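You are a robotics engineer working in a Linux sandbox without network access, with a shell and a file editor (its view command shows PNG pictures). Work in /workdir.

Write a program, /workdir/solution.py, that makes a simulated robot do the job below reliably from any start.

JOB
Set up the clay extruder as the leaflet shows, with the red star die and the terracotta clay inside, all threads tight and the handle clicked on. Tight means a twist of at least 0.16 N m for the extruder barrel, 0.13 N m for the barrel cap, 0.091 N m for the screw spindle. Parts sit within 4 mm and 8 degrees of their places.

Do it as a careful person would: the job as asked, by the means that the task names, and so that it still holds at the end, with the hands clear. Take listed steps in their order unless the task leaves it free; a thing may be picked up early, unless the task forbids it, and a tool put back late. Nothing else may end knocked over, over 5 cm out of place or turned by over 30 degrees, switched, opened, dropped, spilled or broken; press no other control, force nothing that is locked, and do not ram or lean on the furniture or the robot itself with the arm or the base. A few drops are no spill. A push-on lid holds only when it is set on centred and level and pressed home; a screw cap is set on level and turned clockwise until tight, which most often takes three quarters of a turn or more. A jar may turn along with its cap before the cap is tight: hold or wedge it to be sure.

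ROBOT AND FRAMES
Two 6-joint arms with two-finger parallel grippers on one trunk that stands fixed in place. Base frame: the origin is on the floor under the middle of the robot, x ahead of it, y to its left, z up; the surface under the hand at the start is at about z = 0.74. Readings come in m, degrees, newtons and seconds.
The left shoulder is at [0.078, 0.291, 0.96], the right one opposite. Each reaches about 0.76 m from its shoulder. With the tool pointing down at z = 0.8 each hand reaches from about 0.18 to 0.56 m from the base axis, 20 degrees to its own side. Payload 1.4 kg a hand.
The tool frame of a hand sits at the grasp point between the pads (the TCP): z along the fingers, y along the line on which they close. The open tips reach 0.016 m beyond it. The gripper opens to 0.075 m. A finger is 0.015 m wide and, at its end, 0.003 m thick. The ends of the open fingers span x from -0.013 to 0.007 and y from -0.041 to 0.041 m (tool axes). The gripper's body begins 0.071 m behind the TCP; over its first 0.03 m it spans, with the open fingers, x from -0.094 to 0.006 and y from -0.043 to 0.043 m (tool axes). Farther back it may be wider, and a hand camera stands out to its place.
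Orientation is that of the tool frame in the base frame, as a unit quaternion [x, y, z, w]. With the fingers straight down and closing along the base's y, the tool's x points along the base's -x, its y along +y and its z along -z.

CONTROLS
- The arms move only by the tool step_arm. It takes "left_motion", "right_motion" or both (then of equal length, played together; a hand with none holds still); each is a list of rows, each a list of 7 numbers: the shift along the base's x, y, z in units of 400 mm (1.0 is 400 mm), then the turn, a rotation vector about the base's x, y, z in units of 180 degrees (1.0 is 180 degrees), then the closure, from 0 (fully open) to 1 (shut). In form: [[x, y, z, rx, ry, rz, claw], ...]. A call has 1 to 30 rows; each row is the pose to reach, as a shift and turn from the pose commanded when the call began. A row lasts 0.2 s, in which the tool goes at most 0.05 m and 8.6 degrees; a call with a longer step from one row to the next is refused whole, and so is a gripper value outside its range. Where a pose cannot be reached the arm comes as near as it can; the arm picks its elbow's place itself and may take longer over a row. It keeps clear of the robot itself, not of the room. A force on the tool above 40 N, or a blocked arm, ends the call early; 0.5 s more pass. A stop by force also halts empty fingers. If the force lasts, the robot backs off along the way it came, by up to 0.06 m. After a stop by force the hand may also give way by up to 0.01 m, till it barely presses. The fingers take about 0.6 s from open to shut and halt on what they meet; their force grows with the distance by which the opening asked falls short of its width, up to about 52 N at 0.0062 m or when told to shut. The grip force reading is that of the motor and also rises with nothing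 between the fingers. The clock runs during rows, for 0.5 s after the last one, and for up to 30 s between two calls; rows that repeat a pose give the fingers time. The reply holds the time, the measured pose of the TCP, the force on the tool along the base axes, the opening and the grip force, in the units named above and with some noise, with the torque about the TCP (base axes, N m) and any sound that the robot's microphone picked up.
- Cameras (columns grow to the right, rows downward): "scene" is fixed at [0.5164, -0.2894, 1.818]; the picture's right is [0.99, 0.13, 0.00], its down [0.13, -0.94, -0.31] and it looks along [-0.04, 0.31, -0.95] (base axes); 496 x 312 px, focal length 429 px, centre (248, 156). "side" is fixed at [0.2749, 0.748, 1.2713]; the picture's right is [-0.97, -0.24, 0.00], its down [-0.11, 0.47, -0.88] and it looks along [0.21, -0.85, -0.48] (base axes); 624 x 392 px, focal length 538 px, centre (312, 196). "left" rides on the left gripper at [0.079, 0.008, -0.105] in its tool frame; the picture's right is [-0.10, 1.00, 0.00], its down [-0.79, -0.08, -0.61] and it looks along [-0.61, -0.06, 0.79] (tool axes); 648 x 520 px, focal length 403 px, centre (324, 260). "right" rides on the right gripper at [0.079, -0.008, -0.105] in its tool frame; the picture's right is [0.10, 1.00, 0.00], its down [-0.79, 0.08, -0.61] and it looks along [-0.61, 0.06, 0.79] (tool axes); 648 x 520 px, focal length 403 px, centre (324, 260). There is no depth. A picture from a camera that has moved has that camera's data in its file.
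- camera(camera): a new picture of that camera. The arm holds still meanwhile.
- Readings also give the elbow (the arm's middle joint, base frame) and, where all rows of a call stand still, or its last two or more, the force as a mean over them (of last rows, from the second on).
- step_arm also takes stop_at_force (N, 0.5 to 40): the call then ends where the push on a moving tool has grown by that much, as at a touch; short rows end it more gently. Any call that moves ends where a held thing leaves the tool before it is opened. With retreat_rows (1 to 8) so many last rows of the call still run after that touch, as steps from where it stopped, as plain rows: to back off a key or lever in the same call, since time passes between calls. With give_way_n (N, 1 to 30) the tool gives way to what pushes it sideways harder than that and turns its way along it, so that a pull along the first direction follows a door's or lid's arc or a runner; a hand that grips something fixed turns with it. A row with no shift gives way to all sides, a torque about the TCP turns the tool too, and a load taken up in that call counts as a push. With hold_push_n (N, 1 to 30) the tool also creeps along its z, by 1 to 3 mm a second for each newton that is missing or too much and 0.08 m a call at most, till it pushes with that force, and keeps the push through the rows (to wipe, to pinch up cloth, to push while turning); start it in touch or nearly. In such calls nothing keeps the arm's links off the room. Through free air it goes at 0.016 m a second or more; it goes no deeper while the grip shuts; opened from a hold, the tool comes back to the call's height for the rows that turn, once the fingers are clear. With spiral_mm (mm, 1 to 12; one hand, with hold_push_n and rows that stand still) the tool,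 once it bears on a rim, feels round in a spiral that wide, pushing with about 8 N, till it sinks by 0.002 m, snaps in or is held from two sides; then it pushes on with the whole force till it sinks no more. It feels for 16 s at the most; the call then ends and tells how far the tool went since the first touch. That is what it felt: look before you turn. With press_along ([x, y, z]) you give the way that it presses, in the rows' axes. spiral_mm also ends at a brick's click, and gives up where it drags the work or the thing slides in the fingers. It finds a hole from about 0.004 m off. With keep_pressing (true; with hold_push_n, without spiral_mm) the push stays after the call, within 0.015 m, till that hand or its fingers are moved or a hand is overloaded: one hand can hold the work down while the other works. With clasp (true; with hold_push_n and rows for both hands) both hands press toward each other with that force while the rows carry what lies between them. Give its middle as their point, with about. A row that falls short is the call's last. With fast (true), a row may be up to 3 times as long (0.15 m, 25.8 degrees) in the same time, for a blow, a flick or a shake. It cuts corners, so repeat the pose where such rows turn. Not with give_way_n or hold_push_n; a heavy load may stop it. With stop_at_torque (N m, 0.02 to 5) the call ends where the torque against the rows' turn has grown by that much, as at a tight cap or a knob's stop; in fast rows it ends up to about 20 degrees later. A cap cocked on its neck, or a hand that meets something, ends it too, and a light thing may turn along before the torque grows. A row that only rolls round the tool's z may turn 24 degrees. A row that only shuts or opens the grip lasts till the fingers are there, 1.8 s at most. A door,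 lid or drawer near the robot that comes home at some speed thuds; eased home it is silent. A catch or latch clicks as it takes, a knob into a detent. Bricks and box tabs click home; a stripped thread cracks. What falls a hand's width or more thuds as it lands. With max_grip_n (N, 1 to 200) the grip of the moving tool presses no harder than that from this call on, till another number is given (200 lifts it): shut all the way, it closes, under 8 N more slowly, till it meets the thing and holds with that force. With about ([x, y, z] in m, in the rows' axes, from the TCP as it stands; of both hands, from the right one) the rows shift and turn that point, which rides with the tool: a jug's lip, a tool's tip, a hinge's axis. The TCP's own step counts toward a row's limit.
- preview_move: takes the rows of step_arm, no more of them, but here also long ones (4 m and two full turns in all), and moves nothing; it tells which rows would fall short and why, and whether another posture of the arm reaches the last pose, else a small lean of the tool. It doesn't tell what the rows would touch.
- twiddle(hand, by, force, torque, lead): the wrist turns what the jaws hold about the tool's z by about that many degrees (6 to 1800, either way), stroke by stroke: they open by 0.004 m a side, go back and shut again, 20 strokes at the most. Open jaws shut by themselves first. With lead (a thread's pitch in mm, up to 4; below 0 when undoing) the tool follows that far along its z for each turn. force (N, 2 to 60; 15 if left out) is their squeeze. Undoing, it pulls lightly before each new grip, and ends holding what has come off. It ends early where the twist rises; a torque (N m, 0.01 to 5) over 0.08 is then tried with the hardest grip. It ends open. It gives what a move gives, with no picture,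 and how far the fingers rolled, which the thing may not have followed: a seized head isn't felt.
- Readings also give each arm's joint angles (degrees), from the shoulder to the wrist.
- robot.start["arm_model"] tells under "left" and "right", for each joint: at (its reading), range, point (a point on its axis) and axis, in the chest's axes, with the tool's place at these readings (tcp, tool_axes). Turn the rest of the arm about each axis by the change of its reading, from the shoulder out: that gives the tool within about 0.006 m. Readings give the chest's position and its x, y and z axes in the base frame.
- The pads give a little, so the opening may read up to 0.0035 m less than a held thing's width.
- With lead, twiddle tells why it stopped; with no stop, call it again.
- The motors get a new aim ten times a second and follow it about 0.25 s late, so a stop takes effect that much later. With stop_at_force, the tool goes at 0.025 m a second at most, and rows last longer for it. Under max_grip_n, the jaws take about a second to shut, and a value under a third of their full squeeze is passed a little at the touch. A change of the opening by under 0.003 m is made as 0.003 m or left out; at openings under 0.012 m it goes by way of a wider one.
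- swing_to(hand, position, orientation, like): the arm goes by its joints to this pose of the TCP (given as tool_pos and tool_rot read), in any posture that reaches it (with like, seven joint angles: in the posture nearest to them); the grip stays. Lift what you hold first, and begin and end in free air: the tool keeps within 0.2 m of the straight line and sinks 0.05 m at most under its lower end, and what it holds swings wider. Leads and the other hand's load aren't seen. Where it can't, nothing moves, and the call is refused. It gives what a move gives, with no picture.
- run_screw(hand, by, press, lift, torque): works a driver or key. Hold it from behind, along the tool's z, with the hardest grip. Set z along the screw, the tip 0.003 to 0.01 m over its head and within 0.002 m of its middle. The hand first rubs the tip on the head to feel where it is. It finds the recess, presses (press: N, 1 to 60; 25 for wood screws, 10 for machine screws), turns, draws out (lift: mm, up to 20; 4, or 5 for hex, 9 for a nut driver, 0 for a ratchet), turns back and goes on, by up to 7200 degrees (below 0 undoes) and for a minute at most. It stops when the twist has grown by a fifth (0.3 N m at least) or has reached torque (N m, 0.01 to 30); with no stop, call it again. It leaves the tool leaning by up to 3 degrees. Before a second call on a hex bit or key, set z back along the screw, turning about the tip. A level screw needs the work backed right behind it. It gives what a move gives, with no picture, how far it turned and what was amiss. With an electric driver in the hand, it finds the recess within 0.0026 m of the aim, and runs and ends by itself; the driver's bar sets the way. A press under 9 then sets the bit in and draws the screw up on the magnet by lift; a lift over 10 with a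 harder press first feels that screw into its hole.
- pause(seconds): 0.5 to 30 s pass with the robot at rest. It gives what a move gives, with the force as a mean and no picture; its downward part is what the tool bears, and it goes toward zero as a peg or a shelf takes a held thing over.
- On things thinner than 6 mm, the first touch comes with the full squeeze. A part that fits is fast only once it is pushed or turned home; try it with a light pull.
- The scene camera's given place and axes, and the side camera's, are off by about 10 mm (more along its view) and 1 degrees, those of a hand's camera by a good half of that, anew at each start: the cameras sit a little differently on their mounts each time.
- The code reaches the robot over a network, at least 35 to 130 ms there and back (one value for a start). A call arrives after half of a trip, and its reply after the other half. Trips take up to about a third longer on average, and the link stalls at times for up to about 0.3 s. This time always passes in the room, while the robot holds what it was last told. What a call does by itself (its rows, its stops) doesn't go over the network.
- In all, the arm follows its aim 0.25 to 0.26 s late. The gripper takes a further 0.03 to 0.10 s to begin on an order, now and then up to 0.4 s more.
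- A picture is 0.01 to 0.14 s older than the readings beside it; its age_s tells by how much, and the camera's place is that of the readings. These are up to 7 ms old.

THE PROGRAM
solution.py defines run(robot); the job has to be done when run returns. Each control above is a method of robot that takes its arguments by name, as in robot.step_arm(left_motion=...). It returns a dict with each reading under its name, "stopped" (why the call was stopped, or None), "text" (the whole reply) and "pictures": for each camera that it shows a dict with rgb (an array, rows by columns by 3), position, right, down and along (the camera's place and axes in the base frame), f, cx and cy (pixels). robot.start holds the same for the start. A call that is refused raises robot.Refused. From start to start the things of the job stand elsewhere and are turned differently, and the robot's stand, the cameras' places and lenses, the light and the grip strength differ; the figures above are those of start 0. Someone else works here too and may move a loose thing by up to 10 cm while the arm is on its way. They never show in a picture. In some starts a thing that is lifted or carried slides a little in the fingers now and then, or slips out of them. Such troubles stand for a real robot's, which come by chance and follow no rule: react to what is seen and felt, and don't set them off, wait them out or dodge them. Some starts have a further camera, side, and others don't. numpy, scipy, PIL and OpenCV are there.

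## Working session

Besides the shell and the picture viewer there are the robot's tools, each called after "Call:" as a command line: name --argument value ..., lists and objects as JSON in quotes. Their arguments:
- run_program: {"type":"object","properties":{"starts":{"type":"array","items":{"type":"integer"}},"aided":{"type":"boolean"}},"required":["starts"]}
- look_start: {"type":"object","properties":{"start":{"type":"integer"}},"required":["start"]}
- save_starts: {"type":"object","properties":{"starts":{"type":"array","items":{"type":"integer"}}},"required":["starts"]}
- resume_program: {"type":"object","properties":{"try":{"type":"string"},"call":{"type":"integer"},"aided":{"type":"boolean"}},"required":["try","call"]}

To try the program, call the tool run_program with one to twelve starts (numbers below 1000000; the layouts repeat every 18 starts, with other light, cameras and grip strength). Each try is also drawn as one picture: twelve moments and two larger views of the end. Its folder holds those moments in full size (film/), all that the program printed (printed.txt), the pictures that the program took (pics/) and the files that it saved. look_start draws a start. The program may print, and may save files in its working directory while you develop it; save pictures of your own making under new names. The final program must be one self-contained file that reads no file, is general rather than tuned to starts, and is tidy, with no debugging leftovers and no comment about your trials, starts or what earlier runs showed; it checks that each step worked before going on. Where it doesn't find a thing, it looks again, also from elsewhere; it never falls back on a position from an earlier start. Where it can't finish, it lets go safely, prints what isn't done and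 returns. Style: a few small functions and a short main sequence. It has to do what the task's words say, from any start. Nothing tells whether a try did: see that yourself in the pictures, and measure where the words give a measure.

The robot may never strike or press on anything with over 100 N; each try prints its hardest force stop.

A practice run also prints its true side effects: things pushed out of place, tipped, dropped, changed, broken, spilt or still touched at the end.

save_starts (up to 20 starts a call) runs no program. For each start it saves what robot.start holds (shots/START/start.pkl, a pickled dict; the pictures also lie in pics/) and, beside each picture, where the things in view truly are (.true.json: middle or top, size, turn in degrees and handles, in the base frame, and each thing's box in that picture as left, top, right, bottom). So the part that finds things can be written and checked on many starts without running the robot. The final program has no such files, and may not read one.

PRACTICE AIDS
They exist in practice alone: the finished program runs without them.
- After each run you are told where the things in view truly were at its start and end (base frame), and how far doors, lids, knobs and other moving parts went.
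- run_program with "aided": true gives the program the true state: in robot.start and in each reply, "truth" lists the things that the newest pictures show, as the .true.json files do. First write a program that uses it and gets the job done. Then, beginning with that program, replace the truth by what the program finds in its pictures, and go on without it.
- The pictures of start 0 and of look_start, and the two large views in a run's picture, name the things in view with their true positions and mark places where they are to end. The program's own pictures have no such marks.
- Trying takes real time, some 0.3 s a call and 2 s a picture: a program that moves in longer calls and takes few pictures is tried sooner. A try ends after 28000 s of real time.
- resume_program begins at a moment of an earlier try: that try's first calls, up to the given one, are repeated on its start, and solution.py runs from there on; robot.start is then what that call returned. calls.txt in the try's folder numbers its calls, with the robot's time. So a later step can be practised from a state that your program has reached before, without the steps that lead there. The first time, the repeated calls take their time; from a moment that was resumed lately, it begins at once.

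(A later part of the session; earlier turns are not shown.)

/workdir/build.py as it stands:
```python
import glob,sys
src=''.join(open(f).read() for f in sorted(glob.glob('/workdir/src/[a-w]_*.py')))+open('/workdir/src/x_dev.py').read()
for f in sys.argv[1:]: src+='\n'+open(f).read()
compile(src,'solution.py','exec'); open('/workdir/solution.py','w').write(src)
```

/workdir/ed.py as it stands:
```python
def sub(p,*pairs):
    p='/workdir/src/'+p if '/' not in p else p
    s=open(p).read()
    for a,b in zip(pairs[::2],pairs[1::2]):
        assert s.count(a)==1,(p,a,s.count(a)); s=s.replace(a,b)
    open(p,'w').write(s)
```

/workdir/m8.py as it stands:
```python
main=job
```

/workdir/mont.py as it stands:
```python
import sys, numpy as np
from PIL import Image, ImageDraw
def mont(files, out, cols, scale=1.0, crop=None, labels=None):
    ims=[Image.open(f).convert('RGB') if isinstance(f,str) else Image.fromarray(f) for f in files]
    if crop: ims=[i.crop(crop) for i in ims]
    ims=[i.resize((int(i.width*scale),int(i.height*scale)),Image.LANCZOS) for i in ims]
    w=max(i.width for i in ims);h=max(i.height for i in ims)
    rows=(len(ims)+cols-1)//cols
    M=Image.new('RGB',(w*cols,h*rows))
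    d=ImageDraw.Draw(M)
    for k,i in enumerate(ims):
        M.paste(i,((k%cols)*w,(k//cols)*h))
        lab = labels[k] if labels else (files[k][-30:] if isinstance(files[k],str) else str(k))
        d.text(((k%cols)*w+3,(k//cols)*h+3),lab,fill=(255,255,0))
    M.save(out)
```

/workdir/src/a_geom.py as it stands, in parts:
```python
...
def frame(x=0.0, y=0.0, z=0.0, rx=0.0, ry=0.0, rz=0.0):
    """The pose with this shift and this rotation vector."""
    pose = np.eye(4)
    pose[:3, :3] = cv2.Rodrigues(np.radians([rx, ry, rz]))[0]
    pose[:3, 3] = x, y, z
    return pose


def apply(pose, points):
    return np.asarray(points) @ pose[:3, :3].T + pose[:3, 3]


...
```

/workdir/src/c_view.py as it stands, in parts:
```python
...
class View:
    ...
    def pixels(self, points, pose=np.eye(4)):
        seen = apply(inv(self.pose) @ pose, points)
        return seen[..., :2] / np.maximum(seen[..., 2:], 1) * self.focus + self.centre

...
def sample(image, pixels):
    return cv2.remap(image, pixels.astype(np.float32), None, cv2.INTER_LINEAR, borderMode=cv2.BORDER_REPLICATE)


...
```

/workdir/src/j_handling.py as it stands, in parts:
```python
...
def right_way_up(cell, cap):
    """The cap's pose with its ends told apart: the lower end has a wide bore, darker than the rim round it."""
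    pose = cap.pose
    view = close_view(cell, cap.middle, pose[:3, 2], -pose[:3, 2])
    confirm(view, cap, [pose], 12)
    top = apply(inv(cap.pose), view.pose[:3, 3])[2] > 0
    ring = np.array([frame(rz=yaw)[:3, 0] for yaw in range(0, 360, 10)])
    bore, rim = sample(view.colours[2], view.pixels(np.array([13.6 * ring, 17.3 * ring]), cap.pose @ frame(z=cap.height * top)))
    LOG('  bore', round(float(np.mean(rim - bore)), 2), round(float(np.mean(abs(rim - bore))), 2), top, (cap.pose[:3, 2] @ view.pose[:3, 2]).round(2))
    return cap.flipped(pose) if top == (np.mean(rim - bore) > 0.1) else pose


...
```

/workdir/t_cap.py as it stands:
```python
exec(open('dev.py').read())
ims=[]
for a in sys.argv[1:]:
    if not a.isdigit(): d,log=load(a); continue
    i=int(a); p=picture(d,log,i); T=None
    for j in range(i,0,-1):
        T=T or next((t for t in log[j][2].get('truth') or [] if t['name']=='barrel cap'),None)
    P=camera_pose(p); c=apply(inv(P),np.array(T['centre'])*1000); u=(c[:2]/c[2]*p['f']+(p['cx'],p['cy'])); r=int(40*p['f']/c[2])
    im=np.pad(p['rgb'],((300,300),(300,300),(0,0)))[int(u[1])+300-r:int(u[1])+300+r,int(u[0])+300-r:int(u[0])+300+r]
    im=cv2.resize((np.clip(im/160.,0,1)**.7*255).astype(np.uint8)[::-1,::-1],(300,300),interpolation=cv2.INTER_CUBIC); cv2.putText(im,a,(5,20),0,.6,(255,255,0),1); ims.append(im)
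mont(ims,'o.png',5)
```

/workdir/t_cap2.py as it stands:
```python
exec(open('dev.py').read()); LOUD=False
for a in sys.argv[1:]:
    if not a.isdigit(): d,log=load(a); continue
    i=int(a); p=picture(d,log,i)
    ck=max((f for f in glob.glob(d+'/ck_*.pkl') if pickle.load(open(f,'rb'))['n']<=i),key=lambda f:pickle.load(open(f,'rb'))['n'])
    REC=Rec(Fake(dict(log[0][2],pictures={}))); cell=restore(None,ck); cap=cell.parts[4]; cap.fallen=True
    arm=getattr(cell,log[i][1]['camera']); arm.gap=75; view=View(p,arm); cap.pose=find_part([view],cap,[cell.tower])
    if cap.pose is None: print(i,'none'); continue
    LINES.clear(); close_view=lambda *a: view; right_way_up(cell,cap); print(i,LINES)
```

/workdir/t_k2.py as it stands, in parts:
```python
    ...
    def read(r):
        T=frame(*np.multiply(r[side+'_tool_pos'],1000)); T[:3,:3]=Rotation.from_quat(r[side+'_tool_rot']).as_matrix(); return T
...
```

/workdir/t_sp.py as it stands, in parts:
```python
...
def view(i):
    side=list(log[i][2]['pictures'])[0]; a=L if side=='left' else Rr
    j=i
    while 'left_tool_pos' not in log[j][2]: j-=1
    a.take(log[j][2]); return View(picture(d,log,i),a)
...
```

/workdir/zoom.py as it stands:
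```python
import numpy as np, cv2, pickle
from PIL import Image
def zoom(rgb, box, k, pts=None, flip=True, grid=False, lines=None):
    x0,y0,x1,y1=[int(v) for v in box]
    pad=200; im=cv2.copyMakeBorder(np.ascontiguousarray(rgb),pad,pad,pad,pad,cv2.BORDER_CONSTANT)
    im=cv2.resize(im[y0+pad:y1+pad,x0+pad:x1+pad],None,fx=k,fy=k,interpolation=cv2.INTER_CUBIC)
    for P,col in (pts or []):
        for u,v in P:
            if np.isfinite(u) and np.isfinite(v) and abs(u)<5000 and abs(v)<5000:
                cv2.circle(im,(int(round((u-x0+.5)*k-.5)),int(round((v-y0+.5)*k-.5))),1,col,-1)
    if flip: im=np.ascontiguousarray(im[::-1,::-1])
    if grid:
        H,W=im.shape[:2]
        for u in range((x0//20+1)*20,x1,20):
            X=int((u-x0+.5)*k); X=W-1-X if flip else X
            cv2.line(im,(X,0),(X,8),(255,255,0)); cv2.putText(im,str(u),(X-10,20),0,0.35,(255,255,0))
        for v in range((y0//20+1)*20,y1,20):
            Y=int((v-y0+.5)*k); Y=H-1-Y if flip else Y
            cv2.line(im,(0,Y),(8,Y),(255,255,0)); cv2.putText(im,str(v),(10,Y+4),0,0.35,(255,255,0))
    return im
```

```bash
cd /workdir && sed -i "s/^exec(open('dev.py').read()); LOUD=False/exec(open('dev.py').read()); exec(open('e5.py').read()); LOUD=False/" t_cap2.py && OMP_NUM_THREADS=1 python3 t_cap2.py 031_start144 532 534 536 554 556 558 650 652 654 733 735 737 031_start145 571 573 575 577 592 594 596 | sed -E 's/np\.float64//g'
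```

```text
532 ['[0] confirm cap 0.75 0.78 [277.  38. 757.]', '[0]   bore 0.06 0.13 True -0.41']
534 ['[0] confirm cap 0.72 0.7 [279.  38. 760.]', '[0]   bore 0.41 0.42 False 0.26']
536 ['[0] confirm cap 0.72 0.74 [279.  37. 760.]', '[0]   bore 0.34 0.34 False 0.6']
554 ['[0] confirm cap 0.72 0.95 [328.   8. 758.]', '[0]   bore 0.05 0.07 False 0.17']
556 ['[0] confirm cap 0.72 0.9 [325.   5. 764.]', '[0]   bore 0.32 0.33 True -0.5']
558 ['[0] confirm cap 0.8 0.88 [328.   5. 763.]', '[0]   bore 0.33 0.34 True -0.51']
650 ['[0] confirm cap 0.7 0.9 [327.   2. 757.]', '[0]   bore 0.13 0.14 False 0.51']
652 ['[0] confirm cap 0.64 0.88 [328.   1. 757.]', '[0]   bore 0.09 0.12 False 0.49']
654 ['[0] confirm cap 0.72 0.69 [329.   1. 759.]', '[0]   bore 0.15 0.22 True -0.19']
733 ['[0] confirm cap 0.69 0.92 [330.   2. 757.]', '[0]   bore 0.12 0.14 False 0.51']
735 ['[0] confirm cap 0.61 0.92 [331.   0. 756.]', '[0]   bore 0.06 0.11 False 0.48']
737 ['[0] confirm cap 0.73 0.85 [332.   2. 759.]', '[0]   bore 0.15 0.23 True -0.19']
571 ['[0] confirm cap 0.77 0.97 [403. 378. 750.]', '[0]   bore 0.86 0.86 True -0.78']
573 ['[0] confirm cap 0.81 1.0 [402. 378. 749.]', '[0]   bore 0.79 0.79 True -0.79']
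575 ['[0] confirm cap 0.84 1.0 [403. 379. 749.]', '[0]   bore 0.64 0.64 True -0.79']
577 ['[0] confirm cap 0.86 1.0 [403. 377. 750.]', '[0]   bore 0.24 0.27 True -1.0']
592 ['[0] confirm cap 0.8 0.91 [366. 199. 761.]', '[0]   bore 0.37 0.38 False 0.63']
594 ['[0] confirm cap 0.75 0.76 [364. 198. 761.]', '[0]   bore 0.46 0.46 False 0.24']
596 ['[0] confirm cap 0.81 0.91 [366. 198. 756.]', '[0]   bore 0.06 0.09 True -0.44']
```

```bash
cd /workdir && sed -i 's/round(float(np.mean(rim - bore)), 2), round(float(np.mean(abs(rim - bore))), 2)/np.percentile(rim - bore, [25, 50, 75]).round(2)/; s/(np.mean(rim - bore) > 0.1)/(np.median(rim - bore) > 0.15)/' src/j_handling.py && OMP_NUM_THREADS=1 python3 t_cap2.py 031_start144 532 534 536 554 556 558 650 652 654 733 735 737 031_start145 571 573 575 577 592 594 596 | sed -E 's/np\.float64//g'; python3 t_cap.py 031_start144 556 558 650 652 654 733 735 737
```

```text
532 ['[0] confirm cap 0.75 0.78 [277.  38. 757.]', '[0]   bore [-0.05  0.01  0.21] True -0.41']
534 ['[0] confirm cap 0.72 0.7 [279.  38. 760.]', '[0]   bore [0.17 0.36 0.61] False 0.26']
536 ['[0] confirm cap 0.72 0.74 [279.  37. 760.]', '[0]   bore [0.17 0.33 0.56] False 0.6']
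554 ['[0] confirm cap 0.72 0.95 [328.   8. 758.]', '[0]   bore [0.01 0.04 0.1 ] False 0.17']
556 ['[0] confirm cap 0.72 0.9 [325.   5. 764.]', '[0]   bore [0.09 0.23 0.58] True -0.5']
558 ['[0] confirm cap 0.8 0.88 [328.   5. 763.]', '[0]   bore [0.12 0.23 0.52] True -0.51']
650 ['[0] confirm cap 0.7 0.9 [327.   2. 757.]', '[0]   bore [0.02 0.1  0.25] False 0.51']
652 ['[0] confirm cap 0.64 0.88 [328.   1. 757.]', '[0]   bore [-0.01  0.05  0.18] False 0.49']
654 ['[0] confirm cap 0.72 0.69 [329.   1. 759.]', '[0]   bore [-0.03  0.05  0.35] True -0.19']
733 ['[0] confirm cap 0.69 0.92 [330.   2. 757.]', '[0]   bore [0.03 0.09 0.24] False 0.51']
735 ['[0] confirm cap 0.61 0.92 [331.   0. 756.]', '[0]   bore [-0.03  0.02  0.14] False 0.48']
737 ['[0] confirm cap 0.73 0.85 [332.   2. 759.]', '[0]   bore [-0.05  0.06  0.25] True -0.19']
571 ['[0] confirm cap 0.77 0.97 [403. 378. 750.]', '[0]   bore [0.77 0.86 0.93] True -0.78']
573 ['[0] confirm cap 0.81 1.0 [402. 378. 749.]', '[0]   bore [0.61 0.85 1.  ] True -0.79']
575 ['[0] confirm cap 0.84 1.0 [403. 379. 749.]', '[0]   bore [0.4  0.6  0.88] True -0.79']
577 ['[0] confirm cap 0.86 1.0 [403. 377. 750.]', '[0]   bore [0.01 0.2  0.48] True -1.0']
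592 ['[0] confirm cap 0.8 0.91 [366. 199. 761.]', '[0]   bore [0.13 0.26 0.61] False 0.63']
594 ['[0] confirm cap 0.75 0.76 [364. 198. 761.]', '[0]   bore [0.2  0.33 0.65] False 0.24']
596 ['[0] confirm cap 0.81 0.91 [366. 198. 756.]', '[0]   bore [-0.    0.03  0.11] True -0.44']
```

View /workdir/o.png

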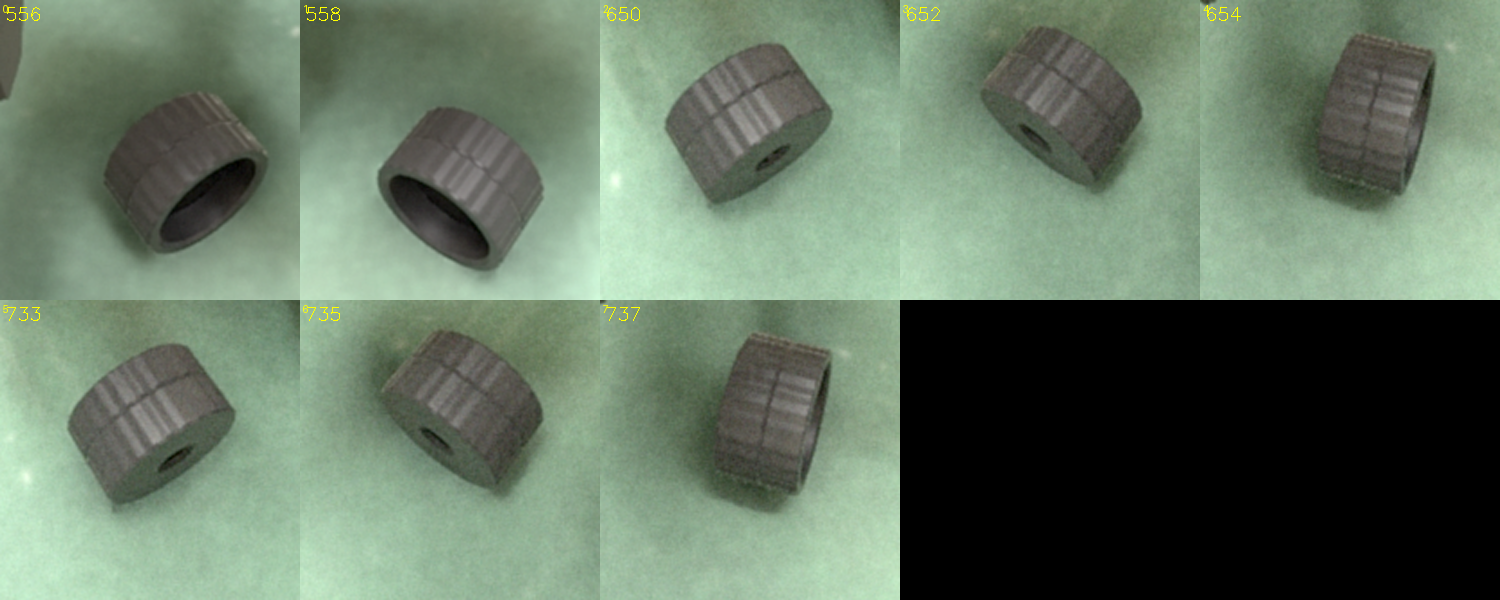

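```bash
cd /workdir && python3 - <<'E'
from ed import sub
sub('j_handling.py','''    ring = np.array([frame(rz=yaw)[:3, 0] for yaw in range(0, 360, 10)])
    bore, rim = sample(view.colours[2], view.pixels(np.array([13.6 * ring, 17.3 * ring]), cap.pose @ frame(z=cap.height * top)))
''','''    face = [[apply(frame(rz=yaw), (radius, 0, cap.height * top)) for yaw in range(0, 360, 10)] for radius in (9, 11, 13, 15)]
    light = sample(view.colours[2], view.pixels(face, cap.pose))
''',"np.percentile(rim - bore, [25, 50, 75]).round(2)","np.diff(np.percentile(light, [15, 85])).round(2), light.std().round(2)","(np.median(rim - bore) > 0.15)","(np.ptp(np.percentile(light, [15, 85])) > 0.27)")
E
OMP_NUM_THREADS=1 python3 t_cap2.py 031_start144 532 534 536 554 556 558 650 652 654 733 735 737 031_start145 571 573 575 577 592 594 596 | sed -E 's/np\.float64//g'
```

```text
532 ['[0] confirm cap 0.75 0.78 [277.  38. 757.]', '[0]   bore [0.1] 0.05 True -0.41']
534 ['[0] confirm cap 0.72 0.7 [279.  38. 760.]', '[0]   bore [0.19] 0.1 False 0.26']
536 ['[0] confirm cap 0.72 0.74 [279.  37. 760.]', '[0]   bore [0.17] 0.08 False 0.6']
554 ['[0] confirm cap 0.72 0.95 [328.   8. 758.]', '[0]   bore [0.18] 0.09 False 0.17']
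556 ['[0] confirm cap 0.72 0.9 [325.   5. 764.]', '[0]   bore [0.69] 0.3 True -0.5']
558 ['[0] confirm cap 0.8 0.88 [328.   5. 763.]', '[0]   bore [0.85] 0.35 True -0.51']
650 ['[0] confirm cap 0.7 0.9 [327.   2. 757.]', '[0]   bore [0.13] 0.06 False 0.51']
652 ['[0] confirm cap 0.64 0.88 [328.   1. 757.]', '[0]   bore [0.11] 0.05 False 0.49']
654 ['[0] confirm cap 0.72 0.69 [329.   1. 759.]', '[0]   bore [0.72] 0.3 True -0.19']
733 ['[0] confirm cap 0.69 0.92 [330.   2. 757.]', '[0]   bore [0.13] 0.06 False 0.51']
735 ['[0] confirm cap 0.61 0.92 [331.   0. 756.]', '[0]   bore [0.11] 0.05 False 0.48']
737 ['[0] confirm cap 0.73 0.85 [332.   2. 759.]', '[0]   bore [0.71] 0.29 True -0.19']
571 ['[0] confirm cap 0.77 0.97 [403. 378. 750.]', '[0]   bore [0.44] 0.19 True -0.78']
573 ['[0] confirm cap 0.81 1.0 [402. 378. 749.]', '[0]   bore [0.59] 0.25 True -0.79']
575 ['[0] confirm cap 0.84 1.0 [403. 379. 749.]', '[0]   bore [0.52] 0.25 True -0.79']
577 ['[0] confirm cap 0.86 1.0 [403. 377. 750.]', '[0]   bore [0.37] 0.29 True -1.0']
592 ['[0] confirm cap 0.8 0.91 [366. 199. 761.]', '[0]   bore [0.75] 0.33 False 0.63']
594 ['[0] confirm cap 0.75 0.76 [364. 198. 761.]', '[0]   bore [0.56] 0.24 False 0.24']
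596 ['[0] confirm cap 0.81 0.91 [366. 198. 756.]', '[0]   bore [0.13] 0.06 True -0.44']
```

```bash
cd /workdir && sed -i 's/for radius in (9, 11, 13, 15)\]/for radius in (10, 14, 16.8)]/' src/j_handling.py && OMP_NUM_THREADS=1 python3 t_cap2.py 031_start144 532 534 536 554 556 558 650 652 654 733 735 737 031_start145 571 573 575 577 592 594 596 | sed -E 's/np\.float64//g'
```

```text
532 ['[0] confirm cap 0.75 0.78 [277.  38. 757.]', '[0]   bore [0.11] 0.07 True -0.41']
534 ['[0] confirm cap 0.72 0.7 [279.  38. 760.]', '[0]   bore [0.39] 0.24 False 0.26']
536 ['[0] confirm cap 0.72 0.74 [279.  37. 760.]', '[0]   bore [0.36] 0.17 False 0.6']
554 ['[0] confirm cap 0.72 0.95 [328.   8. 758.]', '[0]   bore [0.21] 0.1 False 0.17']
556 ['[0] confirm cap 0.72 0.9 [325.   5. 764.]', '[0]   bore [0.82] 0.34 True -0.5']
558 ['[0] confirm cap 0.8 0.88 [328.   5. 763.]', '[0]   bore [0.92] 0.38 True -0.51']
650 ['[0] confirm cap 0.7 0.9 [327.   2. 757.]', '[0]   bore [0.13] 0.08 False 0.51']
652 ['[0] confirm cap 0.64 0.88 [328.   1. 757.]', '[0]   bore [0.12] 0.07 False 0.49']
654 ['[0] confirm cap 0.72 0.69 [329.   1. 759.]', '[0]   bore [0.61] 0.28 True -0.19']
733 ['[0] confirm cap 0.69 0.92 [330.   2. 757.]', '[0]   bore [0.15] 0.08 False 0.51']
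735 ['[0] confirm cap 0.61 0.92 [331.   0. 756.]', '[0]   bore [0.1] 0.06 False 0.48']
737 ['[0] confirm cap 0.73 0.85 [332.   2. 759.]', '[0]   bore [0.61] 0.27 True -0.19']
571 ['[0] confirm cap 0.77 0.97 [403. 378. 750.]', '[0]   bore [0.92] 0.39 True -0.78']
573 ['[0] confirm cap 0.81 1.0 [402. 378. 749.]', '[0]   bore [0.87] 0.37 True -0.79']
575 ['[0] confirm cap 0.84 1.0 [403. 379. 749.]', '[0]   bore [0.66] 0.31 True -0.79']
577 ['[0] confirm cap 0.86 1.0 [403. 377. 750.]', '[0]   bore [0.33] 0.18 True -1.0']
592 ['[0] confirm cap 0.8 0.91 [366. 199. 761.]', '[0]   bore [0.89] 0.38 False 0.63']
594 ['[0] confirm cap 0.75 0.76 [364. 198. 761.]', '[0]   bore [0.7] 0.35 False 0.24']
596 ['[0] confirm cap 0.81 0.91 [366. 198. 756.]', '[0]   bore [0.11] 0.06 True -0.44']
```

```bash
cd /workdir && sed -i 's/> 0.27) else pose/> 0.25) else pose/' src/j_handling.py && A=$(python3 - <<'E'
import glob,re
for d in sorted(glob.glob('/workdir/runs/03[01]*')):
    L=open(d+'/lines.txt').read().split('\n')
    for i,l in enumerate(L):
        if 'PICK cap' in l:
            c=next(x for x in L[i:] if 'confirm cap' in x); print(d.split('/')[-1],re.match(r'\[(\d+)',c)[1]); break
E
); echo $A; OMP_NUM_THREADS=1 python3 t_cap2.py $A | sed -E 's/np\.float64//g'
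```

```text
030_start126 272 030_start127 278 030_start128 291 030_start130 262 030_start131 261 030_start132 274 030_start133 319 030_start134 297 030_start136 271 030_start139 256 030_start142 273 031_start143 500 031_start144 470 031_start145 525 031_start146 464
272 ['[0] confirm cap 0.75 0.47 [ 617. -217.  748.]', '[0]   bore [0.29] 0.16 False 0.91']
278 ['[0] confirm cap 0.67 0.54 [ 508. -105.  749.]', '[0]   bore [0.77] 0.33 False 0.57']
291 none
262 ['[0] confirm cap 0.83 0.9 [ 319. -193.  754.]', '[0]   bore [0.14] 0.06 True -0.22']
261 ['[0] confirm cap 0.68 0.54 [372. -16. 752.]', '[0]   bore [0.37] 0.17 False 0.89']
274 ['[0] confirm cap 0.75 0.41 [341. 158. 751.]', '[0]   bore [0.31] 0.14 False 0.88']
319 ['[0] confirm cap 0.73 0.36 [ 498. -134.  756.]', '[0]   bore [0.5] 0.24 False 0.96']
297 ['[0] confirm cap 0.72 0.99 [444.  72. 752.]', '[0]   bore [0.04] 0.02 True -0.46']
271 none
256 ['[0] confirm cap 0.76 1.0 [ 593. -111.  748.]', '[0]   bore [0.06] 0.03 True -0.4']
273 none
500 ['[0] confirm cap 0.77 0.98 [332. 108. 751.]', '[0]   bore [0.03] 0.02 True -0.44']
470 ['[0] confirm cap 0.76 1.0 [ 616. -220.  749.]', '[0]   bore [0.06] 0.03 True -0.4']
525 ['[0] confirm cap 0.69 0.47 [ 506. -108.  751.]', '[0]   bore [0.49] 0.22 False 0.56']
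464 ['[0] confirm cap 0.77 0.99 [682. -64. 747.]', '[0]   bore [0.11] 0.05 True -0.15']
```

```bash
cd /workdir && python3 build.py e5.py m8.py && OMP_NUM_THREADS=1 timeout 550 python3 sim.py 9 2>&1 | tail -3
```

```text
Setback: the fingers missed the spindle
Not built in: spindle, handle
layout 9 calls 445 pics 209 sim 1049 real 163 [('die', 0, 0, 62), ('bar', 0, 0, 57), ('cla', 0, 0, 75), ('pis', 0, 0, 125), ('cap', 0, 0, 142), ('spi', 118, 105, 13), ('han', -173, -187, 0)]
```

```bash
cd /workdir && grep -v -E " missed \[|confirm|settle |stand |travel" /tmp/sim/lines9.txt | awk '/PICK spindle/{f=1} f' | sed -E 's/np\.float64//g' | cut -c1-200 | head -50
```

```text
[371] PICK spindle left 0.3 135 Hold(x=0, z=15, width=7.6, twist=50, roll=0) 40 t 625.7
[374]    TRUTH spindle [687. 167. 753.] 103 90 model [684.1 167.9 753.5]
[374]   pregrasp [ 1.   0.1  0.2  0.   0.  -0.4]
[376]   miss [-0.   0.  -0.1  0.   0.   0. ]
[377]   gap 25.0
[377] SETBACK the fingers missed the spindle
[406] find handle [(0.87, 385, -85, 1.0), (0.87, 385, -85, 1.0), (0.87, 385, -86, 1.0)]
[406] find spindle [(0.8, 684, 168, -0.0), (0.8, 683, 167, -0.0), (0.8, 683, 168, -0.0), (0.04, 516, 294, -0.0), (0.03, 546, 256, 0.0)]
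[406] CHECKPOINT survey406 406 t 677.8
[406] PICK spindle left 0.29 135 Hold(x=0, z=15, width=7.6, twist=50, roll=0) 40 t 666.6
[408]    TRUTH spindle [687.  167.  753.2] 103 90 model [684.1 167.8 753.7]
[408]   pregrasp [ 0.3  0.3  0.6  0.   0.  -0.3]
[410]   miss [-0.1  0.  -0.4  0.   0.  -0. ]
[411]   gap 25.0
[411] SETBACK the fingers missed the spindle
[440] find handle [(0.86, 385, -85, 1.0), (0.86, 385, -85, 1.0), (0.86, 385, -85, 1.0)]
[440] find spindle [(0.84, 683, 168, -0.0), (0.84, 683, 168, -0.0), (0.84, 683, 168, -0.0), (0.2, 613, 27, -0.0), (0.16, 614, 28, 0.0)]
[440] CHECKPOINT survey440 440 t 726.9
[446] find spindle [(0.85, 684, 168, -0.0), (0.85, 684, 168, -0.0), (0.62, 685, 169, 0.2)]
[446] EXAMINED True [ 0.22 -0.97 -0.  ]
[446]    TRUTH spindle [687.  167.  753.2] 103 90 model [684.2 168.  753.6]
[446] PICK spindle left 0.28 135 Hold(x=0, z=15, width=7.6, twist=50, roll=0) 40 t 738.5
[448]    TRUTH spindle [687.  167.  753.2] 103 90 model [684.3 167.7 753.6]
[448]   pregrasp [ 0.  -0.3  0.   0.   0.  -0. ]
[450]   miss [-0.   0.3 -0.3  0.   0.   0. ]
[451]   gap 25.0
[451] SETBACK the fingers missed the spindle
[480] find handle [(0.88, 385, -85, 1.0), (0.88, 385, -86, 1.0), (0.88, 385, -85, 1.0)]
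[480] find spindle [(0.84, 684, 168, -0.0), (0.84, 683, 168, -0.0), (0.84, 683, 168, -0.0), (0.1, 503, 318, 0.2), (0.09, 526, 337, 0.0)]
[480] CHECKPOINT survey480 480 t 786.0
[486] find spindle [(0.85, 684, 168, -0.0), (0.85, 684, 168, -0.0), (0.61, 685, 169, 0.2)]
[486] EXAMINED True [ 0.22 -0.97 -0.  ]
[486]    TRUTH spindle [687.  167.  753.2] 103 90 model [684.2 168.  753.6]
[486] PICK spindle left 0.28 135 Hold(x=0, z=15, width=7.6, twist=50, roll=0) 40 t 797.6
[488]    TRUTH spindle [687.  167.  753.2] 103 90 model [684.2 167.7 753.7]
[488]   pregrasp [-0.  -0.2  0.1  0.   0.   0. ]
[490]   miss [-0.1  0.2 -0.2 -0.   0.   0. ]
[491]   gap 25.0
[491] SETBACK the fingers missed the spindle
[520] find handle [(0.87, 385, -85, 1.0), (0.87, 385, -85, 1.0), (0.87, 385, -86, 1.0)]
[520] find spindle [(0.8, 684, 168, -0.0), (0.8, 684, 168, -0.0), (0.77, 688, 166, 0.2), (0.04, 516, 294, -0.0), (0.04, 546, 257, 0.0)]
[520] CHECKPOINT survey520 520 t 844.7
[526] find spindle [(0.85, 684, 168, -0.0), (0.85, 684, 168, -0.0), (0.61, 685, 169, 0.2)]
[526] EXAMINED True [ 0.22 -0.97 -0.  ]
[526]    TRUTH spindle [687.  167.  753.2] 103 90 model [684.2 168.  753.6]
[526] PICK spindle left 0.28 135 Hold(x=0, z=15, width=7.6, twist=50, roll=0) 40 t 856.3
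[528]    TRUTH spindle [687.  167.  753.2] 103 90 model [684.2 167.8 753.7]
[528]   pregrasp [-0.  -0.2  0.   0.   0.   0. ]
[530]   miss [-0.   0.2 -0.2 -0.  -0.  -0. ]
[531]   gap 25.0
```

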